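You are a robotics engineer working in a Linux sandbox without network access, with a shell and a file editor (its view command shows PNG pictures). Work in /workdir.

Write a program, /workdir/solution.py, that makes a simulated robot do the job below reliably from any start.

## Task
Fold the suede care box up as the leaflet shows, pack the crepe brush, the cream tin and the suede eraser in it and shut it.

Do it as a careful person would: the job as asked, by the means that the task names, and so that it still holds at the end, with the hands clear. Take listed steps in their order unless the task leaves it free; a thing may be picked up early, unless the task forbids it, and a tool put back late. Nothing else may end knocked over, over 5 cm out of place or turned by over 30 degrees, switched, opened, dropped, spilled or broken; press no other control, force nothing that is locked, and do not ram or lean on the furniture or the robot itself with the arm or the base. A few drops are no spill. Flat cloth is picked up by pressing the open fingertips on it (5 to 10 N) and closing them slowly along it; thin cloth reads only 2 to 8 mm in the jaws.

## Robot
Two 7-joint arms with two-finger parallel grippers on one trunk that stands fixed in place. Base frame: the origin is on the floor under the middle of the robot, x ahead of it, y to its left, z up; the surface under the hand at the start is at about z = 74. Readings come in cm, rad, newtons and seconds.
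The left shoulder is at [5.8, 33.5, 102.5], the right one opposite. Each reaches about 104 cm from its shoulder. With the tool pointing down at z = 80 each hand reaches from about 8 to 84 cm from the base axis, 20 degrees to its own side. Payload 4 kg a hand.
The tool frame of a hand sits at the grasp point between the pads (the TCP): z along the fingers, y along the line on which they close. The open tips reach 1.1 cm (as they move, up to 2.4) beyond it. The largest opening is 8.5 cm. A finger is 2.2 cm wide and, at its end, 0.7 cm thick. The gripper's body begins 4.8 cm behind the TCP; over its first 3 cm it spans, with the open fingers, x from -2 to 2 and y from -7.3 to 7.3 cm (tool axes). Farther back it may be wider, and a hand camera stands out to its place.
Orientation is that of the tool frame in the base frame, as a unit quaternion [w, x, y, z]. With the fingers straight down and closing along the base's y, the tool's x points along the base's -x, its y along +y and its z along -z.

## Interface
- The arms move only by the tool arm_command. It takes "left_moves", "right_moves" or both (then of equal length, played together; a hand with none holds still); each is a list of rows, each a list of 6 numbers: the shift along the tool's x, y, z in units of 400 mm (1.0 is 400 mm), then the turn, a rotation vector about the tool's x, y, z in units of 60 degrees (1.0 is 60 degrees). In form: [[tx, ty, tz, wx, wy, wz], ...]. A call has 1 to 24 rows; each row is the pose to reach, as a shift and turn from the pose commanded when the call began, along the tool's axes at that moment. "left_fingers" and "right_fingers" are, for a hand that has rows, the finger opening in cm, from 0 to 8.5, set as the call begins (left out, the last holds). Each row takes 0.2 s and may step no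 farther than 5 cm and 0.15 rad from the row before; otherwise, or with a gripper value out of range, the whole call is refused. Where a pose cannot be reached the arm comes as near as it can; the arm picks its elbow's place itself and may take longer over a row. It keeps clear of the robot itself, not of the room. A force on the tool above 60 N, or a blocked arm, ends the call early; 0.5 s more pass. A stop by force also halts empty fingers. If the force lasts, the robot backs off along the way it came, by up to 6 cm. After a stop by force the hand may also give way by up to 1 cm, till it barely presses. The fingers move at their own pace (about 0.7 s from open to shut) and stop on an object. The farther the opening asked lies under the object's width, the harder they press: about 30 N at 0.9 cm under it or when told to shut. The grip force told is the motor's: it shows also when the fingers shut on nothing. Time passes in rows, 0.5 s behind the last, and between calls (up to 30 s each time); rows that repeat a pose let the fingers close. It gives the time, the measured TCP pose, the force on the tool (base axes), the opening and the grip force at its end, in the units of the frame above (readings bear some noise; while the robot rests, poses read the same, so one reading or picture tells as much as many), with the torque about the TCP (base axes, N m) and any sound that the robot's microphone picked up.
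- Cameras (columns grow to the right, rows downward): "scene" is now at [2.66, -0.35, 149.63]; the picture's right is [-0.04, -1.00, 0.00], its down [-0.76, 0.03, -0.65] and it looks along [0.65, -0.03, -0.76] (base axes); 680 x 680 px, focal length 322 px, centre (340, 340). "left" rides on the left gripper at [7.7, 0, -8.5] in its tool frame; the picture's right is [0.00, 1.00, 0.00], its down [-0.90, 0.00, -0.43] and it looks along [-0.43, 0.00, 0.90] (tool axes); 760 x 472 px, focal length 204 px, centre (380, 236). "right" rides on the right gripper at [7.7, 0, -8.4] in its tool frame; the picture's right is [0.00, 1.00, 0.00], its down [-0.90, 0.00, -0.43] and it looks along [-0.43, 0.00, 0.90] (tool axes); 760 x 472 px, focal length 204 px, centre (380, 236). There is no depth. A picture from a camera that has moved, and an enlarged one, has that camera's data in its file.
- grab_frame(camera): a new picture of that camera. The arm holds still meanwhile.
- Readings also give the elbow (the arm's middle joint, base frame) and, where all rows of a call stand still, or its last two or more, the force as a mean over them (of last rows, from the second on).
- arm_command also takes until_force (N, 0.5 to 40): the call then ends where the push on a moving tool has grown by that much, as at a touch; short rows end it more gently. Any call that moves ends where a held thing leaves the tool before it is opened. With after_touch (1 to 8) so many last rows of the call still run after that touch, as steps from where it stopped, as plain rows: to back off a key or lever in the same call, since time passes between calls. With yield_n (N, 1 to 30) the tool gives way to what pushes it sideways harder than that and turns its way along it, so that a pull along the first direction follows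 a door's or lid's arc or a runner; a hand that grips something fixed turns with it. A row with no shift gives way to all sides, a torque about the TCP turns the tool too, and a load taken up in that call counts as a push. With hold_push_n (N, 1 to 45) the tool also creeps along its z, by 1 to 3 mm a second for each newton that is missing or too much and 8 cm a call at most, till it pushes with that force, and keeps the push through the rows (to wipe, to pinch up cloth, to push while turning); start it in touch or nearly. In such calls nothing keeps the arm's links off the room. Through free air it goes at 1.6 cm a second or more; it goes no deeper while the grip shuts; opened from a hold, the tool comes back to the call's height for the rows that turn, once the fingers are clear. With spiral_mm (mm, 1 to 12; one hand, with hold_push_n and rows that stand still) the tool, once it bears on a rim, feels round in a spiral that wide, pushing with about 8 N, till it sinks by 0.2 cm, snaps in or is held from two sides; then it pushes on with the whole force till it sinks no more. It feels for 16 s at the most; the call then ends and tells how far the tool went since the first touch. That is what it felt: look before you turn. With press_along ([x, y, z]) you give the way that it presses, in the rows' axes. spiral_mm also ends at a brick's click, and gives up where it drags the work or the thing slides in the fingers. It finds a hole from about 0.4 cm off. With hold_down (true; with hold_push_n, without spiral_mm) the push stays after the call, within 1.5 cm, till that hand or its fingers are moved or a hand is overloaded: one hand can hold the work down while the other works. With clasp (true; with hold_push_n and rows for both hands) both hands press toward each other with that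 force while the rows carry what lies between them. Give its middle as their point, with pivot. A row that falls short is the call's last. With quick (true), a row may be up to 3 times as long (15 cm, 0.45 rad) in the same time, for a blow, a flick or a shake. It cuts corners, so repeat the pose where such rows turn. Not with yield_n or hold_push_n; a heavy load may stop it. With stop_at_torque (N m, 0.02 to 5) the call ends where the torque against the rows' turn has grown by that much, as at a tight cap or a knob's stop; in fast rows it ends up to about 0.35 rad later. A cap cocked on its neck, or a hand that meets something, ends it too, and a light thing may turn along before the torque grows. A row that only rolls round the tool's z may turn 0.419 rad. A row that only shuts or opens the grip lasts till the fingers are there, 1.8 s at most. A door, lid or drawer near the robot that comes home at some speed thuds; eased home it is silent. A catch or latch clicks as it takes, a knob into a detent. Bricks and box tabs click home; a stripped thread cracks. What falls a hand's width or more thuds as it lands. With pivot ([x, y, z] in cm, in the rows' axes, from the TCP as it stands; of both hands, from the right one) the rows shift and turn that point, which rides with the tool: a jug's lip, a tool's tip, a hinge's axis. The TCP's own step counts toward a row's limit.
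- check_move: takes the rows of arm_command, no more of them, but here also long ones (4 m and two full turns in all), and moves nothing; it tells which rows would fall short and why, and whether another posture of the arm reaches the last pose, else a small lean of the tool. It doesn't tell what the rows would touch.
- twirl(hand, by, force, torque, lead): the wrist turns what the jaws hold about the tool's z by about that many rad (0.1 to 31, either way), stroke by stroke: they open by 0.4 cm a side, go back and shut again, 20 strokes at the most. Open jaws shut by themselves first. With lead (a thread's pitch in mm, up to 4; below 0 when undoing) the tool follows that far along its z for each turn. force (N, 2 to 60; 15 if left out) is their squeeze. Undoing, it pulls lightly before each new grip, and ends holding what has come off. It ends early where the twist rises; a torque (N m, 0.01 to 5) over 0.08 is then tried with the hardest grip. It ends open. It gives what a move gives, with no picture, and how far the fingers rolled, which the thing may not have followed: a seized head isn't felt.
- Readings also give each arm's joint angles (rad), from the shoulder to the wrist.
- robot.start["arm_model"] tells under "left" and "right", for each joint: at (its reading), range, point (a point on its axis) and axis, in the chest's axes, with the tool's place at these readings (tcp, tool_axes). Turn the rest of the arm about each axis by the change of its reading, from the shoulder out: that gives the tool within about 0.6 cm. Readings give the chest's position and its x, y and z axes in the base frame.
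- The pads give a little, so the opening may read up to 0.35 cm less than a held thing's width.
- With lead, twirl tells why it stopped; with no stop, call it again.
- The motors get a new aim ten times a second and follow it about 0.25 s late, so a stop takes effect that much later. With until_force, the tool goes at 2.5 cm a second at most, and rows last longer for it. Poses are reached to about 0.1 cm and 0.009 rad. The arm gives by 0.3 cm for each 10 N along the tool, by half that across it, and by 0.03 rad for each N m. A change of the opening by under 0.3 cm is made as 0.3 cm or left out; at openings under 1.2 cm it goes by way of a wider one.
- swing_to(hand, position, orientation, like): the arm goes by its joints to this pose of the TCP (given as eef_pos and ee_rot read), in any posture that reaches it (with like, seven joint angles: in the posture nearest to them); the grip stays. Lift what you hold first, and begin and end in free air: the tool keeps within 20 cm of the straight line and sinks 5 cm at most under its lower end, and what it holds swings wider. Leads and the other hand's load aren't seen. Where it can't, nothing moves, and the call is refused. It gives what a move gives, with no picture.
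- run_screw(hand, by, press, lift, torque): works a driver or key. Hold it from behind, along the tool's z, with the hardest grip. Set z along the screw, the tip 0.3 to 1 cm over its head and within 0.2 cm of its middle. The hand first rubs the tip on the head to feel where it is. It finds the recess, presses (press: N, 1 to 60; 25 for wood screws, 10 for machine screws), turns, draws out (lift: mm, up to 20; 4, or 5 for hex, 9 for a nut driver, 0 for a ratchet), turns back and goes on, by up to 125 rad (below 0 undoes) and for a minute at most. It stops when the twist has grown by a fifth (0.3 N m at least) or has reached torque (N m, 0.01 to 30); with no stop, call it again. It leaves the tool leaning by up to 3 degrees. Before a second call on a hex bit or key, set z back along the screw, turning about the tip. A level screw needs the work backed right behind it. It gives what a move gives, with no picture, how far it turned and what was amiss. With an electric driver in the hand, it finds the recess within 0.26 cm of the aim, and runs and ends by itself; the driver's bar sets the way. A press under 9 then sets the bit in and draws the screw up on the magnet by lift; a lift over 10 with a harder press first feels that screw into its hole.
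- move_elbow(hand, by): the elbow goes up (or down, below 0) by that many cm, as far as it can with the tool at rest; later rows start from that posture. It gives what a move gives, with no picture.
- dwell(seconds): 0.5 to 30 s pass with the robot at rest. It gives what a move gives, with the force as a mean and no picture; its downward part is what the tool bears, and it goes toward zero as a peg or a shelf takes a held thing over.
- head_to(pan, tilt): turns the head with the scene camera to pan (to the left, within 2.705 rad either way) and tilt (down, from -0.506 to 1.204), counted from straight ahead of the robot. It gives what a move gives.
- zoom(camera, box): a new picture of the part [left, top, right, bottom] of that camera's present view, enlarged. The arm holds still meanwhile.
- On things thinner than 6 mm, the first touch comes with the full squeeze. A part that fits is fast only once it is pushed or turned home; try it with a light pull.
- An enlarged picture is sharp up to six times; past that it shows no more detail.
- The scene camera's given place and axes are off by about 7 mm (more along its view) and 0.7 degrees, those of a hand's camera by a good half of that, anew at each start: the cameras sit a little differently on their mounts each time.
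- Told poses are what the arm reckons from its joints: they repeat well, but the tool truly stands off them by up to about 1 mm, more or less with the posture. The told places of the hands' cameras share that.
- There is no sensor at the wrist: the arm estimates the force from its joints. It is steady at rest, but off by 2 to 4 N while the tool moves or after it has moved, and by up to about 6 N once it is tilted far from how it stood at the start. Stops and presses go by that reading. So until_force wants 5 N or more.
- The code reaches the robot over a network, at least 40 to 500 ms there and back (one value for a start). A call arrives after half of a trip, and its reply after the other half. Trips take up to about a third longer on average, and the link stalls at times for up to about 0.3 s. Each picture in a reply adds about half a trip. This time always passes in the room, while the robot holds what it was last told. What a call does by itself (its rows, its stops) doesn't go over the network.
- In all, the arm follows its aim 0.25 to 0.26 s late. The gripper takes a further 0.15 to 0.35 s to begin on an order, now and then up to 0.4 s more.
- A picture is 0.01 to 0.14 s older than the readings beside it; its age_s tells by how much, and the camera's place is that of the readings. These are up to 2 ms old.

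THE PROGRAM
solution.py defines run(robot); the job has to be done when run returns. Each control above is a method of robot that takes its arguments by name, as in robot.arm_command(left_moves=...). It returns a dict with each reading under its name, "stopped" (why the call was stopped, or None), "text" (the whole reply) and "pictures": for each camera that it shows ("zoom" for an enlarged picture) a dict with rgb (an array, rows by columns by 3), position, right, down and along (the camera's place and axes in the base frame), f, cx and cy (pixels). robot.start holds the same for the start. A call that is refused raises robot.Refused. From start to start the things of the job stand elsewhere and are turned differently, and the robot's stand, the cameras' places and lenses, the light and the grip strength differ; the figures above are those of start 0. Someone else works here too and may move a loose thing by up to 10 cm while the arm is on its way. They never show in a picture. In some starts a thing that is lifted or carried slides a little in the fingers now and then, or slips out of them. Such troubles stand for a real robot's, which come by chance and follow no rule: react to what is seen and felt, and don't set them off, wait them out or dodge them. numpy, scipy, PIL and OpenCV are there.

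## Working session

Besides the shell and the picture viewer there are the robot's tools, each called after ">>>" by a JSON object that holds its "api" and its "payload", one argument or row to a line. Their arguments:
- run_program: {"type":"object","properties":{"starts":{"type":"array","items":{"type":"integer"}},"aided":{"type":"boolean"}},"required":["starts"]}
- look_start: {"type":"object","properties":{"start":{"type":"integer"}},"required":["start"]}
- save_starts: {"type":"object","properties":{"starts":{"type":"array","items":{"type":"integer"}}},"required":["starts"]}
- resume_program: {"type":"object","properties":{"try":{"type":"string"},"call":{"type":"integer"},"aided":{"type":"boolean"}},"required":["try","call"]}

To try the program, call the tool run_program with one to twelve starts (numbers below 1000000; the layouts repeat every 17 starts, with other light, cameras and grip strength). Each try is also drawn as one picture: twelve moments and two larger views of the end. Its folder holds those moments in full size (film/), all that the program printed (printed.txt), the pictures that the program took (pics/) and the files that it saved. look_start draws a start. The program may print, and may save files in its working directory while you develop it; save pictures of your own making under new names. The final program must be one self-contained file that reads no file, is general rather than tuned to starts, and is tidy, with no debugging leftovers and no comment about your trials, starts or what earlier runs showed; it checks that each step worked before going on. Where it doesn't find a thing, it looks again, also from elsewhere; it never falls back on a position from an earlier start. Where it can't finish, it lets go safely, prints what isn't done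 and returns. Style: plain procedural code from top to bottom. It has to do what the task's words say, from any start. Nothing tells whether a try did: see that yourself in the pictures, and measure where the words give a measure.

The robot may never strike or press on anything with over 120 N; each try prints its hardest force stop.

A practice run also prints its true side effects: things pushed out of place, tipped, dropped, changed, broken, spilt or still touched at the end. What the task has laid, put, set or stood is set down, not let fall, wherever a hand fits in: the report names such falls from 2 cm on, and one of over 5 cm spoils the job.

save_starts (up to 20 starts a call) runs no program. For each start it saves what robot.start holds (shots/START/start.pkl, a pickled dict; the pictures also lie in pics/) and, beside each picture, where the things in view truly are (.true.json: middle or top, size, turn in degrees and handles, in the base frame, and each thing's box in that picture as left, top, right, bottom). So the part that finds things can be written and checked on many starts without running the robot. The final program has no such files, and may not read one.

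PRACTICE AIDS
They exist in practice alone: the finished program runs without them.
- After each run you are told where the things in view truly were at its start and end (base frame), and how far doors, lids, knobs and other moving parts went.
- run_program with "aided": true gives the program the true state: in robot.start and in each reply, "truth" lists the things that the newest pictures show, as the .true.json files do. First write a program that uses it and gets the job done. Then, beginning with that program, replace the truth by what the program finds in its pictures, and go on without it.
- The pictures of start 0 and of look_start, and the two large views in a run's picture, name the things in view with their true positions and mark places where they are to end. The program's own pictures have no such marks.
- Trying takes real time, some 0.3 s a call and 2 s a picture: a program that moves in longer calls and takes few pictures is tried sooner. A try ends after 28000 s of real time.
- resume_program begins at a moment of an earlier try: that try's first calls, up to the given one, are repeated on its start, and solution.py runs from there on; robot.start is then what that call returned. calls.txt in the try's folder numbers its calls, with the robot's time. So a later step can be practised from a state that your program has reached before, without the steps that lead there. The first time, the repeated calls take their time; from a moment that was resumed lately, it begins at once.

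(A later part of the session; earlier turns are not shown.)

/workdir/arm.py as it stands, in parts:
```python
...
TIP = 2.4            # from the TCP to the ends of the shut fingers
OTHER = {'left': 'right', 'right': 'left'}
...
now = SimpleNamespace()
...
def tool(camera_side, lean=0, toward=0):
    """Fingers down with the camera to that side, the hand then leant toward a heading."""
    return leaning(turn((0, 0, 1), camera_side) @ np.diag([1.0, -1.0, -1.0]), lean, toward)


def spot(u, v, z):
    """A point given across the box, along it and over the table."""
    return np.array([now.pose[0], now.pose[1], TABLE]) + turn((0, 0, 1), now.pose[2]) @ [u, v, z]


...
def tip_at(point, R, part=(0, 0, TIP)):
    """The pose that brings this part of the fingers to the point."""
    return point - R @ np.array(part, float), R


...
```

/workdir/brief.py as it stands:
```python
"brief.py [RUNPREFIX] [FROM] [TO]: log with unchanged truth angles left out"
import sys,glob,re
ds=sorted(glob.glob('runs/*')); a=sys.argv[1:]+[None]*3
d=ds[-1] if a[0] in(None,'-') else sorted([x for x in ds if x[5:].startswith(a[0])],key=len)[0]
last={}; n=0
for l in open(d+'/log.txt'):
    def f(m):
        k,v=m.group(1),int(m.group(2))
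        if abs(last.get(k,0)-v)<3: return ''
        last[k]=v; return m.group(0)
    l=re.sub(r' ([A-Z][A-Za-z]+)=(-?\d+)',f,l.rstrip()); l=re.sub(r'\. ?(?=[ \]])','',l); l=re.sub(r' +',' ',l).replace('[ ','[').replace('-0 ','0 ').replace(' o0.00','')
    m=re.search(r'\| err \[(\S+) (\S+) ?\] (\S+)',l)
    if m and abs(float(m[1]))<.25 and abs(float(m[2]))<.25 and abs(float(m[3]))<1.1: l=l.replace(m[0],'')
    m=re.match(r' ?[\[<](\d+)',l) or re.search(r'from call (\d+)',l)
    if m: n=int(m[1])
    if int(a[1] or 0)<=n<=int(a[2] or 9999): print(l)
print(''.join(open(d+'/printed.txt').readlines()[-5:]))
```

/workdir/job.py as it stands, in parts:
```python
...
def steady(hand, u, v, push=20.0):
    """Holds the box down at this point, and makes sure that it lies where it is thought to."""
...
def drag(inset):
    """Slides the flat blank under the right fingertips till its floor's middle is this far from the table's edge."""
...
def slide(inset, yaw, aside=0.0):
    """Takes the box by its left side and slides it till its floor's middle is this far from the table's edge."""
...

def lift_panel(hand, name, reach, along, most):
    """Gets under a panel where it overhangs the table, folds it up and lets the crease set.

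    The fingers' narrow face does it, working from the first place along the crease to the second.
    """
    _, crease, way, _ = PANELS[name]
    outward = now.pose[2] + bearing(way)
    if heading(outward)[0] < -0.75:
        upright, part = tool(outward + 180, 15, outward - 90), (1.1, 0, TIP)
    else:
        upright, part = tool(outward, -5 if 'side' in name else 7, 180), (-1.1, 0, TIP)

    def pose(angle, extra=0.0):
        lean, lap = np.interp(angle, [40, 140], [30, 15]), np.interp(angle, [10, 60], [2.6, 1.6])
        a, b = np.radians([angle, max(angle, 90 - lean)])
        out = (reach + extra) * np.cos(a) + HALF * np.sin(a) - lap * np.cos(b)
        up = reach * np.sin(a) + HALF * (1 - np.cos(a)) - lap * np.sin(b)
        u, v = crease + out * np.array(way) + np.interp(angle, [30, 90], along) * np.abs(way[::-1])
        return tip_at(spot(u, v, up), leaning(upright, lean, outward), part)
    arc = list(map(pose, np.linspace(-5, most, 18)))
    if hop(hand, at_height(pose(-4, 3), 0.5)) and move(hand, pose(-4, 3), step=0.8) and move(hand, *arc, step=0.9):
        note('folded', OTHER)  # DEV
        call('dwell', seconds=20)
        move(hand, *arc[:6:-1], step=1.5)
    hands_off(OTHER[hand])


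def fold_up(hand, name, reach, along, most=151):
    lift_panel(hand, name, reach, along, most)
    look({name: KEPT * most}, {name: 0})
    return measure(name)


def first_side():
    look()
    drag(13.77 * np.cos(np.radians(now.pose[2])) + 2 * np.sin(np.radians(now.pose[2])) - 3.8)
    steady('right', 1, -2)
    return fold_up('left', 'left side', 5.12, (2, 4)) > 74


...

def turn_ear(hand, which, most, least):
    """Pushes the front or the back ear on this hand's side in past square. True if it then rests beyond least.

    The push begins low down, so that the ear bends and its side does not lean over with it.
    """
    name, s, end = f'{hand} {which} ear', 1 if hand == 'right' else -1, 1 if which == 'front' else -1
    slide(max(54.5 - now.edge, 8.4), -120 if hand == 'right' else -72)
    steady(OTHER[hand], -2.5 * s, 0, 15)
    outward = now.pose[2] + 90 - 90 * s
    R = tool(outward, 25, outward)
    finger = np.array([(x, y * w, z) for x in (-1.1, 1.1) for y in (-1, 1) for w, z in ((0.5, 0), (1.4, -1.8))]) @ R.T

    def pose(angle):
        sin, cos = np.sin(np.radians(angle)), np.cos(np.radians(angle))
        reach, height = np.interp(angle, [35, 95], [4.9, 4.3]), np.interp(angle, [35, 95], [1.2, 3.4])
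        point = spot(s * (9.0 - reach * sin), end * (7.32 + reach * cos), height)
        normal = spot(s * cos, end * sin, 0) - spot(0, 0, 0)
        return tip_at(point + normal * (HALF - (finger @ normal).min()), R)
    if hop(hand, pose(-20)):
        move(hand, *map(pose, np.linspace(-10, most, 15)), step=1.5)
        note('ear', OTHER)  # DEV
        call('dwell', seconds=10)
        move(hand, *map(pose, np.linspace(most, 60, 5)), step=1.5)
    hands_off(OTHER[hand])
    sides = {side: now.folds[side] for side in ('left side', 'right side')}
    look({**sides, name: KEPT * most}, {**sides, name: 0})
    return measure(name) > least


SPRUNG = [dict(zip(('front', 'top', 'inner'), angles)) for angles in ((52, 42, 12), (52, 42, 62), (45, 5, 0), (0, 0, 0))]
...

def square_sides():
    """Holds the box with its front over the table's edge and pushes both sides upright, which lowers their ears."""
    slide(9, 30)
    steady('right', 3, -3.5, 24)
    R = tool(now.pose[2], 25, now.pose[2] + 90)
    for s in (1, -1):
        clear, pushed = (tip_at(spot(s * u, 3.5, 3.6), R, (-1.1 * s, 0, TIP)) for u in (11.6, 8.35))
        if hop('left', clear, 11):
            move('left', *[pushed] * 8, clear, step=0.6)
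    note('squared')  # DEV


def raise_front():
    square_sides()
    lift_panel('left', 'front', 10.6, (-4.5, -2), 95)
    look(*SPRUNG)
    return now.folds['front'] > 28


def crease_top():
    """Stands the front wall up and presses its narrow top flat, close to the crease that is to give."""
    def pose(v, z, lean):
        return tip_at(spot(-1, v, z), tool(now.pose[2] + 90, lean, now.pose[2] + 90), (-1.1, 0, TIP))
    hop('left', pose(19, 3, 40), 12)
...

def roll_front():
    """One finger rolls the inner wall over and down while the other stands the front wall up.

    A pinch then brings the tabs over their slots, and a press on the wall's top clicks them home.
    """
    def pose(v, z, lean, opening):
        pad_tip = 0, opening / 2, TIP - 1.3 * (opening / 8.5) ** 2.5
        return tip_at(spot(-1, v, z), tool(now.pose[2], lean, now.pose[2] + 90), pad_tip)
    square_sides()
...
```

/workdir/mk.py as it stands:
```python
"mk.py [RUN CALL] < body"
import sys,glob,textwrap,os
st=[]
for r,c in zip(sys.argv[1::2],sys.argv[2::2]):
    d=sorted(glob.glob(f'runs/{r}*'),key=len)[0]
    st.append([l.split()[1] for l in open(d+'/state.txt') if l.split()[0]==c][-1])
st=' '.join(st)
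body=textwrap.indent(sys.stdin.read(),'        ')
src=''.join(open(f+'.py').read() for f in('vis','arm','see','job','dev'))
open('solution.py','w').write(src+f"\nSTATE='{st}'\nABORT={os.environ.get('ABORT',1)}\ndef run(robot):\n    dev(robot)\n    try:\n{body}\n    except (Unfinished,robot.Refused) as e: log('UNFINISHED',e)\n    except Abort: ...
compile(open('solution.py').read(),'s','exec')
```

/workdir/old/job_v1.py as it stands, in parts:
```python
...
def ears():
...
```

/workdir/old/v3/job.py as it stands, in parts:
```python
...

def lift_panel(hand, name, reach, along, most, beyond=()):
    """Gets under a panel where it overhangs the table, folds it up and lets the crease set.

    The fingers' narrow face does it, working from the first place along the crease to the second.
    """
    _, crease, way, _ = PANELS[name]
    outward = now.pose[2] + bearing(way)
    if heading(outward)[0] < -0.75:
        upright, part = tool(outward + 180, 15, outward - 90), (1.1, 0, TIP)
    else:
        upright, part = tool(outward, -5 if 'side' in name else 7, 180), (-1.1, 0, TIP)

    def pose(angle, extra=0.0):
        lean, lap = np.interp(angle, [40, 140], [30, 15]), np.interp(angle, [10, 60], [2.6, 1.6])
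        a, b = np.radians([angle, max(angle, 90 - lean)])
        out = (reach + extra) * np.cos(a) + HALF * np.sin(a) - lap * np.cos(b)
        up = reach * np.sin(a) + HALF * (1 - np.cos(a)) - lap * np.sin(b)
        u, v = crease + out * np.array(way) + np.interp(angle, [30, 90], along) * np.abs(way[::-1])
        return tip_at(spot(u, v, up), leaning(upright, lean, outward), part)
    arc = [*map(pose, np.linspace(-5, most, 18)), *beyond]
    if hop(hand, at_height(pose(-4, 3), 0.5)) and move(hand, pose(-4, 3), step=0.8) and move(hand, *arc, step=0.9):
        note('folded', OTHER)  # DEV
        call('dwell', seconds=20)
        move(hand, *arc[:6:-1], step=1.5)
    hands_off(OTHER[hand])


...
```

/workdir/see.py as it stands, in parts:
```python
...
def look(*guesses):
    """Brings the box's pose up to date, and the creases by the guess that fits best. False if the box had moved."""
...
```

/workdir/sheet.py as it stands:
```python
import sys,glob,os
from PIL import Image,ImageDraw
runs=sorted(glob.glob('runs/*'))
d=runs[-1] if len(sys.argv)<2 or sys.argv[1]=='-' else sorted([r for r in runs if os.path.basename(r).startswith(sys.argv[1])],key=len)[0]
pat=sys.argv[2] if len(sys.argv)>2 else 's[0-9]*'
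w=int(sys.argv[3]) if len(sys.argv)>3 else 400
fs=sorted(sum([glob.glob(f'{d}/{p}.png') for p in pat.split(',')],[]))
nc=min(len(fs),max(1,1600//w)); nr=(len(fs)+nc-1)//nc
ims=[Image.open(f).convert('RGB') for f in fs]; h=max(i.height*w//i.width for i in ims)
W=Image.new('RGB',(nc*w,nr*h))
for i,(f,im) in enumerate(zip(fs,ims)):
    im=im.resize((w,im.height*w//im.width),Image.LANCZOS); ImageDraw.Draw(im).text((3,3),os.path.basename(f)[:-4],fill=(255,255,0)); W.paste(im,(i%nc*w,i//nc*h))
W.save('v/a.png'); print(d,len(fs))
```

```bash
cd /workdir && python3 brief.py 052| cut -c1-190; python3 brief.py 053| cut -c1-190
```

```text
[211] look 0.85 d[0.1 0 0] : SL=83 SR=85 FEL=82 FER=84 BEL=78 BER=76 FW=52 WT=31 IW=69 
[215] squared: 
[217] crease:  | l [-0.9 13.8 2] F[-2 0 -1] | r [3.6 -2.6 0.7] F[0 2 25]
[218] crease: FEL=89 FER=89 FW=87  | l [-0.9 8.9 4] F[-1 2 -0] | r [3.6 -2.6 0.7] F[0 1 25]
[219] crease: FEL=86 FW=75  | l [-0.9 8.6 6] F[-2 2 2] | r [3.5 -2.6 0.7] F[0 1 24]
[220] crease: FW=80  | l [-0.9 8 6.1] F[-2 2 4] | r [3.5 -2.6 0.7] F[0 1 25]
[221] crease: FEL=89 FW=85  | l [-0.9 7.4 6.1] F[-3 1 6] | r [3.5 -2.6 0.7] F[0 2 24]
[222] crease: FEL=95 FER=97 FW=91 WT=34 IW=65  | l [-0.9 6.8 5.9] F[-2 4 12] | r [3.6 -2.6 0.7] F[0 2 24]
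[223] crease: WT=41 IW=54  | l [-0.9 6.7 5.8] F[-4 10 23] | r [3.5 -2.6 0.7] F[1 1 24]
[224] creased: FEL=82 FER=84 FW=52 WT=31 IW=63 
[228] roll:  | l [-0.9 15.4 4] F[-1 0 0] o4.39
[229] roll:  | l [-0.9 8.7 4.9] F[-1 0 -0] o6.53
[230] roll: FW=61  | l [-1 7.2 5.2] F[-2 -1 -1] o5.84
[231] roll: SL=80 SR=82 FEL=88 FER=89 FW=85  | l [-0.9 6 5.1] F[-1 3 1] o5.08
[232] roll: FW=88  | l [-0.9 5.8 4.6] F[-1 1 -2] o4.45
[233] roll: FEL=94 FER=93 FW=91 WT=27 IW=74  | l [-0.9 5.5 4.2] F[-1 2 2] o4.45
[234] roll: WT=24 IW=86  | l [-0.9 5.4 3.7] F[-2 5 7] o4.60
[235] roll: SL=83 IW=100  | l [-0.9 5.4 2.6] F[-2 7 17] o5.08
[236] roll: WT=29 IW=104  | l [-0.9 5.8 2.6] F[-2 5 18] o4.12
[237] roll: SR=85 FEL=90 FER=90 WT=34 IW=107  | l [-0.9 6.2 2.5] F[-1 2 14] o3.16
[238] roll: SL=86 WT=40 IW=112  | l [-0.8 6.5 2.1] F[0 -3 9] o2.60
[240] pinched: SR=88 WT=57 IW=122  | l [-0.8 7.3 1.5] F[-1 1 6] o0.92
[242] pinched:  | l [-0.9 7.3 1.4] F[-1 -3 0] o0.92
[243] open: WT=50 IW=115 
[249] seat: SL=90 FW=56 WT=34 IW=88  | l [0.1 6.3 5.3] F[-2 2 20]
[254] seat:  | l [0.1 6.3 5.3] F[-2 2 25]
[259] look 0.86 d[0 0 -0] front=52 top=38 inner=61: SL=83 FEL=82 FER=84 FW=52 WT=31 IW=71 
0

[152] look 0.98 d[0 0 0.1] : SL=83 SR=77 FEL=84 FER=82 BEL=76 BER=75 
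[156] squared: SR=85 
[160] folded: SR=82 FEL=90 FER=90 FW=90 WT=6 IW=5  | l [-2.1 8.1 8.6] F[-2 3 2] | r [3.5 -2.7 0.8] F[-1 2 21]
[166] look 0.99 d[-0.1 -0.2 0.9] front=54 top=1 inner=-6: FEL=84 FER=82 FW=51 WT=1 IW=1 | err [0.4 0.1] -0.8
True
[170] look 1.00 d[0 0 0.2] : | err [0.4 0.1] -0.9
[174] squared: SR=85 
[176] crease:  | l [-1.1 14 1.7] F[0 2 2] | r [3.5 -2.8 0.8] F[-2 1 22]
[177] crease: SR=82 FEL=88 FER=88 FW=84  | l [-1.1 9 3.8] F[-1 6 0] | r [3.5 -2.9 0.8] F[-3 1 22]
[178] crease: FW=88  | l [-1.1 8.7 5.7] F[-1 2 2] | r [3.5 -2.9 0.8] F[-3 1 23]
[179] crease: FEL=96 FER=97 FW=91  | l [-1 8.4 5.4] F[1 5 -1] | r [3.5 -2.9 0.8] F[-3 0 22]
[180] crease: SR=78 FEL=136 FER=124 FW=96 WT=5  | l [-1 8 5.5] F[0 10 4] | r [3.5 -2.9 0.8] F[-2 0 21]
[181] crease: SL=70 SR=70 FEL=151 FER=149 FW=104 | err [0.3 -0.2] 0.1 | l [-1 7.1 5.6] F[-2 10 9] | r [3.5 -3 0.8] F[-2 1 22]
[182] crease: SL=66 SR=66 FEL=154 FER=154 FW=108 WT=9 | err [0.3 -0.2] 0.1 | l [-1 6.8 5.6] F[-1 11 22] | r [3.5 -3 0.8] F[-1 0 22]
[183] creased: FEL=88 FER=87 FW=58 WT=1 | err [0.3 -0.2] 0.1
[187] roll: | err [0.3 -0.2] 0.1 | l [-1.2 15.7 3.7] F[1 2 3] o4.47
[188] roll: FEL=101 FER=102 FW=94 | err [0.3 -0.2] 0.1 | l [-1.2 9 4.8] F[-1 3 1] o6.55
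[189] roll: FEL=118 FER=121 FW=100 WT=9 IW=6 | err [0.3 -0.2] 0.1 | l [-1.2 7.4 5.1] F[0 4 3] o5.95
[190] roll: FEL=143 FER=146 FW=106 WT=12 | err [0.3 -0.2] 0.1 | l [-1.2 6 5.2] F[0 6 5] o5.20
[191] roll: FEL=148 FER=150 WT=30 IW=11 | err [0.3 -0.2] 0.1 | l [-1.2 5.7 5] F[0 5 4] o4.52
[192] roll: SL=62 SR=62 FW=109 WT=54 | err [0.3 -0.2] 0.1 | l [-1.1 5.4 4.5] F[-1 3 7] o4.52
[193] roll: FEL=162 FER=162 WT=80 | err [0.3 -0.2] 0.1 | l [-1.2 5.3 3.5] F[0 1 8] o4.55
[194] roll: FEL=171 FER=171 FW=102 WT=126 IW=6 | err [0.3 -0.2] 0.1 | l [-1.2 5.3 1.6] F[0 -3 5] o4.91
[195] roll: SR=66 FEL=166 FER=167 FW=89 WT=143 | err [0.3 -0.2] 0.1 | l [-1.2 6 1.5] F[-1 -1 6] o4.24
[196] roll: FW=85 WT=148 IW=3 | err [0.3 -0.2] 0.1 | l [-1.2 6.3 1.5] F[-1 -5 1] o4.21
[197] roll: FEL=162 FER=163 FW=80 WT=153 | err [0.3 -0.2] 0.1 | l [-1.2 6.8 1.5] F[0 -6 2] o4.24
[199] pinched: SL=65 FW=75 WT=156 | err [0.3 -0.2] 0.1 | l [-1.2 7.1 1.4] F[0 -4 2] o4.32
[201] pinched: FW=78 WT=152 | err [0.3 -0.2] 0.1 | l [-1.1 7 1.4] F[1 4 0] o2.76
[202] open: | err [0.3 -0.2] 0.1
[208] look 0.90 d[0.2 -0.2 1] front=76 top=82 inner=98 ls=89 rs=66 lfe=90 rfe=89: 
0
```

```bash
cd /workdir && python3 - <<'E'
s=open('job.py').read()
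a=s.index("def raise_front"); b=s.index("def roll_front")
s=s[:a]+'''def raise_front():
    """Folds the front wall up and its inner wall flat over the ears."""
    square_sides()
    R = tool(now.pose[2] + 90, 20, now.pose[2] + 90)
    over = (5.6, 8.8), (4.2, 7.5), (3.6, 6), (3.6, 5.3)
    lift_panel('left', 'front', 10.6, (-4.5, -2), 90, [tip_at(spot(-2, v, z), R, (-1.1, 0, TIP)) for v, z in over])
    look(*SPRUNG)
    return now.folds['front'] > 28


'''+s[b:]
s=s.replace("    square_sides()\n    crease_top()\n    holding =","    square_sides()\n    holding =")
s=s.replace("def lift_panel(hand, name, reach, along, most):","def lift_panel(hand, name, reach, along, most, beyond=()):").replace("list(map(pose, np.linspace(-5, most, 18)))","[*map(pose, np.linspace(-5, most, 18)), *beyond]")
a=s.index("def first_side"); b=s.index("def turn_ear")
s=s[:a]+'''def fold_side(hand, along, held_at):
    """Folds a side over till it springs back to square; one that leans out would hold its ears too high."""
    for most in (159, 164, 168):
        steady(OTHER[hand], *held_at)
        angle = fold_up(hand, hand + ' side', 5.12, along, most)
        if not 60 < angle < 86.5:
            break
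    return angle > 83


def first_side():
    look()
    drag(13.77 * np.cos(np.radians(now.pose[2])) + 2 * np.sin(np.radians(now.pose[2])) - 3.8)
    return fold_side('left', (2, 4), (1, -2))


def second_side():
    slide(np.interp(now.edge, [38, 48], [10.2, 8.2]), -120)
    return fold_side('right', (-7, -4), (-1, -3))


'''+s[b:]
open('job.py','w').write(s)
E
ABORT=0 python3 mk.py <<< 'steps()'
```

```text
(no output)
```

>>> {"api": "run_program", "payload": {
  "starts": [1,5,11,13],
  "aided": true
}}

```text
start 1: the program ran to its end; ended at 1355 s after 439 calls; force stops 0; side effects: none; picture: runs/054_start1/film.png
truly, at the start (base frame, cm): suede care box middle [62.3, -25.4, 74.1], turned 178.0 degrees; crepe brush middle [73.0, 2.0, 75.3], turned -142.0 degrees; suede care box inside top [62.3, -25.6, 74.3], turned 178.0 degrees; cream tin middle [87.2, 11.2, 75.1], turned -35.0 degrees; suede eraser middle [53.3, -1.1, 74.9], turned -130.0 degrees; suede care box right side middle [51.1, -25.0, 74.1], turned to -0.0 degrees (shut 90.0, open 0.0); suede care box right back ear middle [50.8, -35.2, 74.1], turned to 0.0 degrees (shut 90.0, open 0.0); suede care box right front ear middle [51.5, -14.8, 74.1], turned to -0.0 degrees (shut 90.0, open 0.0); suede care box inner wall middle [62.9, -9.5, 74.1], turned to -0.0 degrees (shut 90.0, open 0.0); suede care box back wall middle [62.0, -35.6, 74.1], turned to -0.0 degrees (shut 90.0, open 0.0); suede care box right lid wing middle [51.5, -45.3, 74.1], turned to 0.0 degrees (shut 90.0, open 0.0); suede care box wall top middle [62.8, -12.3, 74.1], turned to -0.0 degrees (shut 90.0, open 0.0); suede care box front wall middle [62.7, -15.2, 74.1], turned to -0.0 degrees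 (shut 90.0, open 0.0); suede care box lid middle [61.6, -45.3, 74.1], turned to 0.0 degrees (shut 90.0, open 0.0); suede care box left side middle [73.5, -25.8, 74.1], turned to -0.0 degrees (shut 90.0, open 0.0); suede care box left back ear middle [73.2, -36.0, 74.1], turned to 0.0 degrees (shut 90.0, open 0.0)
truly, at the end (base frame, cm): suede care box middle [56.3, -22.9, 74.1], turned 155.0 degrees; crepe brush middle [55.2, -27.3, 75.6], turned 155.0 degrees; suede care box inside top [56.2, -23.1, 74.3], turned 155.0 degrees; cream tin middle [60.6, -22.1, 75.4], turned -16.0 degrees; suede eraser middle [52.7, -20.1, 75.2], turned -24.0 degrees; suede care box right back ear middle [48.0, -27.1, 76.7], turned to 91.2 degrees (shut 90.0, open 0.0); suede care box back wall middle [53.0, -30.0, 76.7], turned to 87.9 degrees (shut 90.0, open 0.0); suede care box left back ear middle [58.5, -31.9, 76.7], turned to 91.2 degrees (shut 90.0, open 0.0); suede care box lid middle [56.0, -23.5, 78.9], turned to 94.7 degrees (shut 90.0, open 0.0); suede care box right lid wing middle [48.6, -19.9, 77.0], turned to 88.0 degrees (shut 90.0, open 0.0); suede care box right side middle [48.4, -19.3, 76.7], turned to 90.0 degrees (shut 90.0, open 0.0)
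truly, parts that move: suede care box right side turns from 90 (shut) to 0 (open) degrees: -0 at the start, -0 to 150 on the way, 90 at the end; suede care box right back ear turns from 90 (shut) to 0 (open) degrees: 0 at the start, -42.2 to 155.2 on the way, 91.2 at the end; suede care box right front ear turns from 90 (shut) to 0 (open) degrees: -0 at the start, -42.2 to 139.4 on the way, 89.6 at the end; suede care box inner wall turns from 90 (shut) to 0 (open) degrees: -0 at the start, -0 to 109.1 on the way, 90.6 at the end; suede care box back wall turns from 90 (shut) to 0 (open) degrees: -0 at the start, -1.1 to 90.6 on the way, 87.9 at the end; suede care box right lid wing turns from 90 (shut) to 0 (open) degrees: 0 at the start, 0 to 147.2 on the way, 88 at the end; suede care box wall top turns from 90 (shut) to 0 (open) degrees: -0 at the start, -0 to 98.1 on the way, 88.6 at the end; suede care box front wall turns from 90 (shut) to 0 (open) degrees: -0 at the start, -0 to 90.8 on the way, 89.4 at the end

start 5: the program ran to its end; ended at 1123 s after 422 calls; force stops 0; side effects: none; picture: runs/054_start5/film.png
truly, at the start (base frame, cm): suede care box middle [69.9, -14.6, 74.1], turned 148.0 degrees; crepe brush middle [70.3, 25.2, 75.3], turned -11.0 degrees; suede care box inside top [69.8, -14.7, 74.3], turned 148.0 degrees; cream tin middle [54.0, 21.1, 75.1], turned -64.0 degrees; suede eraser middle [58.0, 2.9, 74.9], turned 80.0 degrees; suede care box right lid wing middle [50.6, -26.4, 74.1], turned to 0.0 degrees (shut 90.0, open 0.0); suede care box right back ear middle [55.0, -17.3, 74.1], turned to 0.0 degrees (shut 90.0, open 0.0); suede care box lid middle [59.4, -31.5, 74.1], turned to 0.0 degrees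 (shut 90.0, open 0.0); suede care box back wall middle [64.5, -23.3, 74.1], turned to -0.0 degrees (shut 90.0, open 0.0); suede care box right side middle [60.3, -8.7, 74.1], turned to -0.0 degrees (shut 90.0, open 0.0); suede care box lid flap middle [54.6, -39.4, 74.1], turned to 0.0 degrees (shut 90.0, open 0.0); suede care box left lid wing middle [67.9, -37.1, 74.1], turned to 0.0 degrees (shut 90.0, open 0.0); suede care box left back ear middle [74.1, -29.1, 74.1], turned to 0.0 degrees (shut 90.0, open 0.0); suede care box right front ear middle [65.7, 0.1, 74.1], turned to -0.0 degrees (shut 90.0, open 0.0); suede care box left side middle [79.4, -20.4, 74.1], turned to -0.0 degrees (shut 90.0, open 0.0); suede care box front wall middle [75.3, -5.8, 74.1], turned to -0.0 degrees (shut 90.0, open 0.0)
truly, at the end (base frame, cm): suede care box middle [56.9, -18.6, 74.1], turned 155.0 degrees; crepe brush middle [56.0, -22.9, 75.6], turned -25.0 degrees; suede care box inside top [56.8, -18.8, 74.3], turned 155.0 degrees; cream tin middle [61.4, -18.0, 75.4], turned -45.0 degrees; suede eraser middle [54.3, -16.0, 75.2], turned 155.0 degrees; suede care box right back ear middle [48.6, -22.8, 76.7], turned to 91.9 degrees (shut 90.0, open 0.0); suede care box back wall middle [53.6, -25.7, 76.7], turned to 87.9 degrees (shut 90.0, open 0.0); suede care box lid middle [56.6, -19.2, 79.0], turned to 94.3 degrees (shut 90.0, open 0.0)
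truly, parts that move: suede care box right lid wing turns from 90 (shut) to 0 (open) degrees: 0 at the start, 0 to 149.9 on the way, 89.6 at the end; suede care box right back ear turns from 90 (shut) to 0 (open) degrees: 0 at the start, -27.9 to 155.3 on the way, 91.9 at the end; suede care box lid turns from 90 (shut) to 0 (open) degrees: 0 at the start, -0.8 to 94.3 on the way, 94.3 at the end; suede care box back wall turns from 90 (shut) to 0 (open) degrees: -0 at the start, -0.7 to 90.6 on the way, 87.9 at the end; suede care box right side turns from 90 (shut) to 0 (open) degrees: -0 at the start, -0 to 146.4 on the way, 90.7 at the end; suede care box lid flap turns from 90 (shut) to 0 (open) degrees: 0 at the start, 0 to 115.8 on the way, 85.5 at the end; suede care box left lid wing turns from 90 (shut) to 0 (open) degrees: 0 at the start, 0 to 146.2 on the way, 88 at the end; suede care box left back ear turns from 90 (shut) to 0 (open) degrees: 0 at the start, -33.2 to 159.1 on the way, 91.4 at the end

start 11: the program ran to its end; ended at 1241 s after 478 calls; force stops 0; side effects: none; picture: runs/054_start11/film.png
truly, at the start (base frame, cm): suede care box middle [64.7, -22.1, 74.1], turned -157.0 degrees; crepe brush middle [86.1, 10.1, 75.3], turned 164.0 degrees; suede care box inside top [64.8, -22.2, 74.3], turned -157.0 degrees; cream tin middle [67.8, 19.2, 75.1], turned 83.0 degrees; suede eraser middle [62.5, 7.9, 74.9], turned -145.0 degrees; suede care box right front ear middle [50.4, -16.9, 74.1], turned to -0.0 degrees (shut 90.0, open 0.0); suede care box right side middle [54.4, -26.4, 74.1], turned to -0.0 degrees (shut 90.0, open 0.0); suede care box front wall middle [60.8, -12.7, 74.1], turned to -0.0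 degrees (shut 90.0, open 0.0); suede care box wall top middle [59.7, -10.0, 74.1], turned to -0.0 degrees (shut 90.0, open 0.0); suede care box inner wall middle [58.6, -7.4, 74.1], turned to -0.0 degrees (shut 90.0, open 0.0); suede care box right back ear middle [58.3, -35.8, 74.1], turned to 0.0 degrees (shut 90.0, open 0.0); suede care box back wall middle [68.7, -31.5, 74.1], turned to -0.0 degrees (shut 90.0, open 0.0); suede care box left front ear middle [71.1, -8.3, 74.1], turned to -0.0 degrees (shut 90.0, open 0.0); suede care box left side middle [75.1, -17.8, 74.1], turned to -0.0 degrees (shut 90.0, open 0.0); suede care box right lid wing middle [63.2, -44.7, 74.1], turned to 0.0 degrees (shut 90.0, open 0.0); suede care box left back ear middle [79.0, -27.2, 74.1], turned to 0.0 degrees (shut 90.0, open 0.0)
truly, at the end (base frame, cm): suede care box middle [61.5, -13.7, 74.1], turned 155.0 degrees; crepe brush middle [60.5, -18.1, 75.6], turned 156.0 degrees; cream tin middle [65.6, -13.2, 75.4], turned 100.0 degrees; suede eraser middle [59.0, -11.2, 75.2], turned 156.0 degrees
truly, parts that move: suede care box right front ear turns from 90 (shut) to 0 (open) degrees: -0 at the start, -31.9 to 145 on the way, 89.6 at the end; suede care box right side turns from 90 (shut) to 0 (open) degrees: -0 at the start, -0 to 147.6 on the way, 90.1 at the end; suede care box front wall turns from 90 (shut) to 0 (open) degrees: -0 at the start, -0 to 90.6 on the way, 89.4 at the end; suede care box wall top turns from 90 (shut) to 0 (open) degrees: -0 at the start, -0 to 98.2 on the way, 88.1 at the end; suede care box inner wall turns from 90 (shut) to 0 (open) degrees: -0 at the start, -0 to 107.6 on the way, 91.1 at the end; suede care box right back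 ear turns from 90 (shut) to 0 (open) degrees: 0 at the start, -31.9 to 152.4 on the way, 90.2 at the end; suede care box back wall turns from 90 (shut) to 0 (open) degrees: -0 at the start, -0.8 to 90.5 on the way, 87.8 at the end; suede care box left front ear turns from 90 (shut) to 0 (open) degrees: -0 at the start, -27.9 to 143.3 on the way, 89.6 at the end

start 13: the program ran to its end; ended at 500 s after 187 calls; force stops 0; side effects: none; picture: runs/054_start13/film.png
truly, at the start (base frame, cm): suede care box middle [57.7, -23.8, 74.1], turned -179.0 degrees; crepe brush middle [55.0, 2.6, 75.3], turned 91.0 degrees; suede care box inside top [57.7, -24.0, 74.3], turned -179.0 degrees; cream tin middle [82.7, 5.9, 75.1], turned -2.0 degrees; suede eraser middle [64.2, 5.3, 74.9], turned -16.0 degrees; suede care box right back ear middle [46.7, -34.2, 74.1], turned to 0.0 degrees (shut 90.0, open 0.0); suede care box right side middle [46.5, -24.0, 74.1], turned to -0.0 degrees (shut 90.0, open 0.0); suede care box right lid wing middle [47.9, -44.2, 74.1], turned to 0.0 degrees (shut 90.0, open 0.0); suede care box back wall middle [57.9, -34.0, 74.1], turned to -0.0 degrees (shut 90.0, open 0.0); suede care box right front ear middle [46.3, -13.8, 74.1], turned to -0.0 degrees (shut 90.0, open 0.0); suede care box lid middle [58.1, -43.7, 74.1], turned to 0.0 degrees (shut 90.0, open 0.0); suede care box inner wall middle [57.4, -7.8, 74.1], turned to -0.0 degrees (shut 90.0, open 0.0); suede care box front wall middle [57.5, -13.6, 74.1], turned to -0.0 degrees (shut 90.0, open 0.0); suede care box wall top middle [57.4, -10.7, 74.1], turned to -0.0 degrees (shut 90.0, open 0.0); suede care box left back ear middle [69.1, -33.8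, 74.1], turned to 0.0 degrees (shut 90.0, open 0.0); suede care box lid flap middle [58.2, -53.0, 74.1], turned to 0.0 degrees (shut 90.0, open 0.0)
truly, at the end (base frame, cm): suede care box middle [54.6, -23.4, 74.2], turned 105.0 degrees; crepe brush middle [55.0, 2.6, 75.3], turned 91.0 degrees; suede care box inside top [54.4, -23.4, 74.3], turned 105.0 degrees; cream tin middle [82.7, 5.9, 75.1], turned -2.0 degrees; suede eraser middle [64.2, 5.3, 74.9], turned -16.0 degrees; suede care box right side middle [51.9, -13.1, 75.8], turned to 39.9 degrees (shut 90.0, open 0.0); suede care box right back ear middle [44.8, -16.8, 77.9], turned to 80.1 degrees (shut 90.0, open 0.0); suede care box left back ear middle [48.7, -31.4, 77.2], turned to 80.3 degrees (shut 90.0, open 0.0); suede care box right front ear middle [61.8, -10.4, 75.7], turned to -3.2 degrees (shut 90.0, open 0.0); suede care box left side middle [56.9, -32.2, 76.7], turned to 80.3 degrees (shut 90.0, open 0.0); suede care box left lid wing middle [37.6, -38.3, 74.0], turned to 0.2 degrees (shut 90.0, open 0.0); suede care box back wall middle [44.7, -26.0, 74.2], turned to -0.0 degrees (shut 90.0, open 0.0); suede care box left front ear middle [63.5, -27.4, 77.2], turned to 85.5 degrees (shut 90.0, open 0.0); suede care box lid middle [35.3, -28.4, 74.0], turned to -1.3 degrees (shut 90.0, open 0.0); suede care box right lid wing middle [32.5, -18.7, 74.0], turned to 0.3 degrees (shut 90.0, open 0.0); suede care box front wall middle [64.5, -20.8, 74.2], turned to 0.0 degrees (shut 90.0, open 0.0)
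truly, parts that move: suede care box right back ear turns from 90 (shut) to 0 (open) degrees: 0 at the start, -40.5 to 136.5 on the way, 80.1 at the end; suede care box right side turns from 90 (shut) to 0 (open) degrees: -0 at the start, -0 to 149.6 on the way, 39.9 at the end; suede care box right lid wing turns from 90 (shut) to 0 (open) degrees: 0 at the start, 0 to 0.3 on the way, 0.3 at the end; suede care box back wall turns from 90 (shut) to 0 (open) degrees: -0 at the start, -0 to 0.4 on the way, -0 at the end; suede care box right front ear turns from 90 (shut) to 0 (open) degrees: -0 at the start, -40.6 to -0 on the way, -3.2 at the end; suede care box lid turns from 90 (shut) to 0 (open) degrees: 0 at the start, -1.3 to 0 on the way, -1.3 at the end; suede care box inner wall turns from 90 (shut) to 0 (open) degrees: -0 at the start, -0 to -0 on the way, -0 at the end; suede care box front wall turns from 90 (shut) to 0 (open) degrees: -0 at the start, -0 to 0.2 on the way, 0 at the end
```

```bash
cd /workdir; python3 brief.py 054_start13 0 125| cut -c1-150; for r in 054_start1 054_start5 054_start11; do python3 brief.py $r | grep -A2 'folded: S[LR]=1' | cut -c1-120; done; python3 odd.py 054_start1 054_start5 054_start11
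```

```text
## 0 find the box (from call 0)
[13] survey 1.83 0.80 0.98 E42.9 [57.64 -23.85 1.57]: 
[16] crepe brush 1.76 [54.6 2.3 90] rel[-2.3 26.2] err [-0.4 -0.3] -1 z75.3 tilt0
[16] cream tin 1.91 [82.4 5.9 138] rel[25.6 29.1] err [-0.3 -0] -40 z75.1 tilt0
[16] suede eraser 1.69 [63.8 5.2 165] rel[7 28.9] err [-0.4 -0.1] 1 z74.9 tilt0
lane -24.634219840240945
## 1 fold the first side up (from call 16)
[17] look 0.98 d[0 0 -0] : 
[26] look 0.99 d[-0.3 -0.1 1.3] : 
[30] look 0.99 d[0 0 0] : 
[37] folded: SL=143 FEL=-16 BEL=-15  | l [-6.4 3.9 2.3] F[-11 5 16] | r [1.1 -0.9 0.8] F[0 3 17]
[43] look 0.96 d[0.1 0.1 -0.9] ls=-18: FEL=-21 BEL=-21 
 left side 89 (0.30/0.011)
## 2 fold the second side up (from call 43)
[54] look 0.81 d[0.2 0 0.7] : SL=89 
[59] look 0.80 d[0.1 -0.1 -0] : 
[63] folded: SR=143 FER=-16 BER=-16  | l [-0.6 -2.1 0.8] F[0 -1 20] | r [6.8 -4.1 2.1] F[10 -3 16]
[69] look 0.74 d[0.4 0.1 -0.1] rs=89: SR=89 FER=-19 BER=-19 
 right side 89 (0.36/0.010)
## 3 turn the right back ear in (from call 69)
[79] look 0.69 d[0.1 -0.1 0.7] : 
[87] look 0.71 d[0.1 -0.1 0.8] : 
[93] look 0.75 d[0 -0.1 -0.1] : 
[95] ear: SR=86 BER=137  | l [-1.7 0.7 0.8] F[-1 -2 13] | r [4.4 -5.7 3.4] F[-1 -1 -0]
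[101] look 0.74 d[0 0 -0] ls=89 rs=80 rbe=80: SR=81 BER=81 
 right back ear 77 (0.31/0.015)
## 4 turn the right front ear in (from call 101)
[106] look 0.80 d[0 -0.1 -0] : 
[108] ear: SR=84 FER=146  | l [-1.8 0.5 0.8] F[-2 -3 15] | r [4.6 4.7 3.4] F[-2 0 1]
[114] look 0.80 d[-0.1 0.1 1] ls=89 rs=81 rfe=87: SR=80 FER=86 
 right front ear 88 (0.27/0.015)
## 5 turn the left back ear in (from call 114)
[124] look 0.92 d[0 0.2 0.1] : 

[42] folded: SL=140 FEL=-8 BEL=-8 | err [0.3 0.3] -1.1 | l [-6.5 3.7 2.4] F[-6 3 11] | r [1.3 -1 0.8] F[0 1 20]
[48] look 0.97 d[0.1 0.1 -0.8] ls=85: 
 left side 84 (0.34/0.014)
--
[56] folded: SL=144 FEL=-20 BEL=-20  | l [-6.5 3.9 2.1] F[-7 5 13] | r [1.2 -1.1 0.8] F[-2 0 21]
[62] look 0.97 d[0.1 0 0.1] ls=-15: 
 left side 88 (0.31/0.013)
--
[83] folded: SR=143 FER=-16 BER=-16  | l [-0.2 -2.3 0.8] F[1 0 21] | r [6.8 -3.9 2.1] F[13 -3 19]
[89] look 0.72 d[0.1 0 0] rs=88: SR=88 
 right side 89 (0.42/0.018)
[41] folded: SL=142 FEL=-13 BEL=-13 | err [0.2 0.4] -3.6 | l [-6.6 3.9 2.1] F[-12 2 12] | r [1 -0.8 0.8] F[1 3 17]
[47] look 0.96 d[0.5 0 -2.5] ls=-16: SL=87 | err [-0.1 0.1] -1.1
 left side 87 (0.26/0.025)
--
[66] folded: SR=143 FER=-15 BER=-15  | l [-0.3 -2.4 0.7] F[-1 -1 17] | r [6.7 -4 2.2] F[9 -3 15]
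[72] look 0.75 d[0.1 0.1 -0.3] rs=88: SR=88 | err [0 -0.2] -1.1
 right side 89 (0.35/0.030)
[37] folded: SL=138 FEL=-6 BEL=-6 | err [0.4 0.1] -1.0 | l [-6.7 3.8 2.2] F[-6 2 11] | r [1.7 -1.3 0.8] F[2 5 20]
[43] look 1.00 d[0.2 0 -0.7] ls=91: SL=84 
 left side 84 (0.30/0.018)
--
[51] folded: SL=142 FEL=-13 BEL=-13 | err [0.3 0] -0.3 | l [-6.9 4 1.9] F[-8 4 14] | r [1.5 -1.3 0.7] F[-1 3 19]
[57] look 0.97 d[0 0 0.1] ls=-20: SL=88 FEL=-16 BEL=-16 | err [0.3 0.1] -0.4
 left side 88 (0.29/0.017)
--
[77] folded: SR=142 FER=-12 BER=-12  | l [-0.2 -2.4 0.8] F[0 -2 20] | r [6.8 -3.9 2.1] F[6 -5 14]
[83] look 0.75 d[0.1 0 -0.2] rs=-4: SR=87 | err [-0.3 0.1] -1.0
 right side 88 (0.38/0.023)
===== runs/054_start1
## 0 find the box (from call 0)
[13] survey 1.85 0.96 0.98 E42.7 [62.22 -25.45 -1.35]: 
lane -26.0
## 2 fold the second side up (from call 62)
[73] look 0.79 d[0.2 -0.3 0.7] : SL=89 
[79] look 0.76 d[0.1 0 -0.3] : 
[89] look 0.72 d[0.1 0 0] rs=88: SR=88 
## 3 turn the right back ear in (from call 89)
[99] look 0.71 d[-0.1 -0.2 0.2] : | err [-0.2 -0] -1.2
[104] look 0.73 d[0 -0.1 -0] : | err [-0.2 0] -1.2
## 6 turn the left front ear in (from call 146)
[152] ear: FEL=139 | err [1.1 -1.7] -3.0 | l [-4.6 5.1 3.7] F[1 1 1] | r [1.9 0.1 0.8] F[3 -7 16]
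[158] look 1.00 d[-1.3 -1.6 -2.4] ls=92 rs=82 lfe=84: SL=79 FEL=81 
## 7 fold the front wall up (from call 158)
[187] look 0.92 d[-0.2 -0.2 1.1] front=50 top=4 inner=1: FEL=86 FER=86 FW=52 WT=46 IW=4 | err [0.5 0] -1.2
## 8 roll the inner wall over and seat its tabs (from call 187)
[191] look 0.92 d[-0.1 0 0.4] : | err [0.7 -0] -1.6
[195] squared: SL=89 SR=89 | err [0.6 0] -1.6
[199] roll: | err [0.6 0] -1.6 | l [-0.8 15.4 4.1] F[0 0 1] o4.49
[200] roll: FW=76 WT=50 | err [0.6 0] -1.6 | l [-0.8 8.7 5.1] F[0 2 0] o6.55
[201] roll: FEL=89 FER=89 FW=82 WT=56 | err [0.6 0] -1.6 | l [-0.8 7 5.4] F[1 1 -0] o5.77
[202] roll: FW=89 | err [0.6 0] -1.6 | l [-0.8 5.9 5.3] F[0 3 1] o4.99
[203] roll: WT=70 IW=8 | err [0.6 0] -1.6 | l [-0.8 5.7 4.9] F[0 3 -0] o4.45
[204] roll: WT=80 IW=11 | err [0.6 0] -1.6 | l [-0.8 5.5 4.4] F[0 4 4] o4.45
[205] roll: WT=93 IW=14 | err [0.5 -0] -1.6 | l [-0.8 5.5 3.5] F[1 4 6] o4.49
[206] roll: WT=98 IW=32 | err [0.6 -0.1] -1.6 | l [-0.8 5.5 2] F[0 5 8] o4.49
[207] roll: IW=45 | err [0.6 -0.1] -1.6 | l [-0.8 6 1.5] F[1 0 5] o3.55
[209] roll: WT=94 IW=67 | err [0.6 -0.1] -0.6 | l [-0.9 6.6 1.4] F[2 -1 6] o2.38
[210] roll: WT=84 IW=82 | err [0.6 -0.1] -0.6 | l [-0.9 6.8 1.4] F[3 -4 4] o1.95
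[212] pinched: WT=71 IW=109 | err [0.6 -0.1] -0.6 | l [-0.9 7.3 1.5] F[2 -2 6] o0.97
[214] pinched: WT=78 IW=102 | err [0.6 -0.1] -0.6 | l [-1 7.3 1.5] F[-2 2 2] o0.97
[215] open: | err [0.6 -0.1] -0.6
[221] seat: WT=89 IW=91 | err [0.6 -0.1] -0.6 | l [0 6.8 5.3] F[0 2 19]
## 17 pack the suede eraser (from call 393)
[411] suede eraser 1.37 [53.1 -20.3 156] rel[-3.7 1.1] err [0.4 -0.3] 0 z75.2 tilt0
## 18 get all three things to lie inside (from call 411)
[417] suede eraser 1.37 [53.3 -20.4 156] rel[-3.5 1.1] err [0.6 -0.4] 0 z75.2 tilt0
## 19 shut the lid (from call 417)
ALL DONE
SL=90 BEL=91 BER=91 BW=88 Lid=95 WL=88 | err [0.2 0.2] -0.9
===== runs/054_start5
## 0 find the box (from call 0)
[13] survey 1.70 0.93 1.00 E43.1 [69.87 -14.49 -30.82]: | err [0.1 -0.1] -1.2
lane -21.613716554794095
## 1 fold the first side up (from call 16)
[26] look 1.00 d[2.2 0.7 -0.8] : 
[41] folded: SL=142 FEL=-13 BEL=-13 | err [0.2 0.4] -3.6 | l [-6.6 3.9 2.1] F[-12 2 12] | r [1 -0.8 0.8] F[1 3 17]
## 2 fold the second side up (from call 47)
[72] look 0.75 d[0.1 0.1 -0.3] rs=88: SR=88 | err [0 -0.2] -1.1
## 3 turn the right back ear in (from call 72)
[82] look 0.73 d[0.1 -0.1 0.3] : | err [-0.1 -0.2] -1.3
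[87] look 0.72 d[0 -0.1 -0.1] : | err [0 -0.2] -1.3
[95] look 0.78 d[0 0.1 0] ls=87 rs=81 rbe=80: SR=81 BER=82 | err [-0.1 -0.2] -1.3
## 4 turn the right front ear in (from call 95)
[100] look 0.77 d[0 -0.1 -0] : | err [-0.1 -0.1] -1.2
[102] ear: FER=126 | err [-1.7 -2.7] 0.8 | l [-1.9 0.1 0.7] F[-3 -8 16] | r [4.7 5.1 3.5] F[0 1 1]
[108] look 0.81 d[-1.3 2.6 1.2] ls=87 rs=78 rfe=-8: SR=78 FER=71 
## 19 shut the lid (from call 401)
ALL DONE
BEL=92 BER=91 BW=88 | err [-0.   0.1] -0.9
===== runs/054_start11
## 0 find the box (from call 0)
[13] survey 1.74 0.90 1.00 E47.7 [64.58 -22.15 23.2 ]: 
lane -16.75550973649251
## 2 fold the second side up (from call 57)
[73] look 0.73 d[0 0 0] : 
[83] look 0.75 d[0.1 0 -0.2] rs=-4: SR=87 | err [-0.3 0.1] -1.0
## 3 turn the right back ear in (from call 83)
[88] look 0.65 d[0 0 -0.2] : 
[96] look 0.72 d[0 0 3] : 
[103] look 0.78 d[0.1 -0.1 0.1] : | err [-0.2 0.1] -1.1
[111] look 0.77 d[-0.1 0 -0.2] ls=89 rs=79 rbe=80: SR=80 BER=81 
## 4 turn the right front ear in (from call 111)
[116] look 0.73 d[0.1 -0.1 -0] : 
## 8 roll the inner wall over and seat its tabs (from call 230) RETRY
## 19 shut the lid (from call 457)
ALL DONE
| err [0.2 0.1] -0.7
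```

```bash
cd /workdir && python3 brief.py 054_start13 124 160| cut -c1-150; python3 brief.py 054_start11 178 262| cut -c1-150; python3 sheet.py 054_start13 's043*,s079*,s093*,s136*,s14[0-9]*' 400
```

```text
[124] look 0.92 d[0 0.2 0.1] : 
[128] look 0.87 d[0 0 0.1] : 
[130] ear: BEL=136  | l [-4.4 -5.4 3.4] F[0 -5 1] | r [1.4 0.2 0.8] F[-3 -1 12]
[136] look 0.88 d[0 0 -0] ls=91 rs=82 lbe=80: SL=82 BEL=80 
 left back ear 79 (0.27/0.013)
## 6 turn the left front ear in (from call 136)
[139] look 0.88 d[0 0 -0.1] : 
[141] ear: SL=40 FEL=-3 | err [0.8 -0] -6.0 | l [-4.7 5 3.5] F[0 0 2] | r [1.9 0.2 0.8] F[3 -5 13]
[147] look 0.93 d[0.2 -0.7 -5.6] ls=73 rs=82 lfe=-22: 
 left front ear 0 (0.03/0.014)
## 6 turn the left front ear in (from call 147) RETRY
[157] look 0.89 d[-0.1 0.9 -4.5] : 

[180] folded: FEL=90 FER=95 FW=91 WT=86 IW=10 | err [0.3 -0] -0.1 | l [-2.2 4.6 5.6] F[-2 2 8] | r [3.5 -2.7 0.7] F[-1 2 22]
[186] look 0.88 d[0 0 0.6] front=52 top=46 inner=12: FEL=86 FER=86 FW=52 WT=54 IW=2 | err [0.3 0] -0.7
## 8 roll the inner wall over and seat its tabs (from call 186)
[191] look 0.84 d[0 0 0.1] : | err [0.3 -0] -0.8
[195] squared: | err [0.3 -0] -0.8
[199] roll: | err [0.3 -0.1] -0.8 | l [-1.2 15.5 4] F[-2 1 -0] o4.45
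[200] roll: FW=72 WT=59 | err [0.3 -0.1] -0.8 | l [-1.1 8.9 4.9] F[-2 -1 0] o6.57
[201] roll: FW=78 WT=65 | err [0.3 -0.1] -0.8 | l [-1.2 7.2 5.2] F[-1 0 -1] o5.84
[202] roll: FEL=89 FER=89 FW=84 | err [0.3 -0.1] -0.8 | l [-1.2 6 5.1] F[-1 2 0] o5.08
[203] roll: FER=92 FW=90 WT=74 | err [0.3 -0.1] -0.8 | l [-1.2 5.7 4.8] F[-2 0 1] o4.49
[204] roll: WT=89 IW=7 | err [0.3 -0.1] -0.8 | l [-1.2 5.6 4.1] F[-2 -1 0] o4.49
[205] roll: WT=98 IW=13 | err [0.3 -0.1] -0.8 | l [-1.2 5.5 3.1] F[-1 1 3] o4.49
[206] roll: IW=34 | err [0.3 -0.1] -0.8 | l [-1.1 5.5 1.5] F[0 0 4] o4.52
[207] roll: IW=49 | err [0.3 -0.1] -0.8 | l [-1.1 6.1 1.3] F[0 -2 1] o3.31
 <208> stopped in row 2 (left hand): the held thing left the tool; the commanded pose is now the measured one
[209] roll: IW=60 | err [0.3 -0] -0.8 | l [-1.2 6.5 1.2] F[-4 -1 1] o2.52
[210] roll: WT=91 IW=71 | err [0.3 -0] -0.8 | l [-1.1 6.7 1.3] F[-3 -4 2] o2.24
[212] pinched: WT=79 IW=89 | err [0.3 -0] -0.8 | l [-1.1 6.9 1.3] F[-3 -5 1] o1.79
[214] pinched: WT=75 IW=95 | err [0.3 -0] -0.8 | l [-1.2 7 1.3] F[0 3 -0] o1.64
[215] open: IW=99 | err [0.3 -0] -0.8
[220] seat: FW=54 WT=58 IW=63 | err [0.3 -0] -0.8 | l [0.1 6.6 5.4] F[-2 2 18]
[225] seat: FEL=94 WT=54 IW=66 | err [0.3 -0] -0.8 | l [0 6.5 5.3] F[-1 1 25]
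[230] look 0.86 d[0.1 0 0.2] front=52 top=68 inner=34: FEL=86 FER=86 IW=54 
## 8 roll the inner wall over and seat its tabs (from call 230) RETRY
[234] look 0.80 d[0 0 0.1] : | err [0.3 0] -1.1
[238] squared: | err [0.3 -0.1] -1.1
[242] roll: | err [0.3 -0.1] -1.1 | l [-0.9 15.5 3.8] F[-1 -1 0] o4.39
[243] roll: | err [0.3 -0.1] -1.1 | l [-1 8.7 4.8] F[-2 0 -0] o6.53
[244] roll: FW=61 | err [0.3 -0.1] -1.1 | l [-1 7.2 5] F[-1 0 -1] o5.84
[245] roll: FEL=89 FER=89 FW=84 | err [0.3 -0.1] -0.1 | l [-1 6 4.9] F[-2 2 0] o5.08
[246] roll: FW=89 | err [0.3 -0.1] -0.1 | l [-1 5.8 4.4] F[0 3 -2] o4.45
[247] roll: | err [0.3 -0.1] -0.1 | l [-1 5.6 3.8] F[-1 3 1] o4.45
[248] roll: WT=64 IW=58 | err [0.3 -0.1] -0.1 | l [-1 5.6 2.8] F[0 1 0] o4.45
[249] roll: FER=92 WT=68 IW=65 | err [0.3 -0.1] -0.1 | l [-1 5.6 1.1] F[0 2 1] o4.49
[250] roll: IW=83 | err [0.3 -0.1] -0.1 | l [-1 6.2 1] F[1 2 -1] o3.45
[251] roll: WT=76 | err [0.3 -0.1] -0.1 | l [-1.1 6.6 1.1] F[-1 2 0] o2.41
[252] roll: IW=91 | err [0.3 -0.1] -0.1 | l [-1 6.9 1.2] F[-1 -2 -0] o1.79
[254] pinched: WT=70 IW=108 | err [0.3 -0.1] -0.1 | l [-1.1 7.3 1.2] F[-1 -1 1] o1.12
[256] pinched: WT=79 IW=101 | err [0.3 -0.1] -0.1 | l [-1 7.4 0.9] F[0 -1 -0] o0.96
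[257] open: | err [0.3 -0.1] -0.1
 <261> heard: click, click

runs/054_start13 5
```

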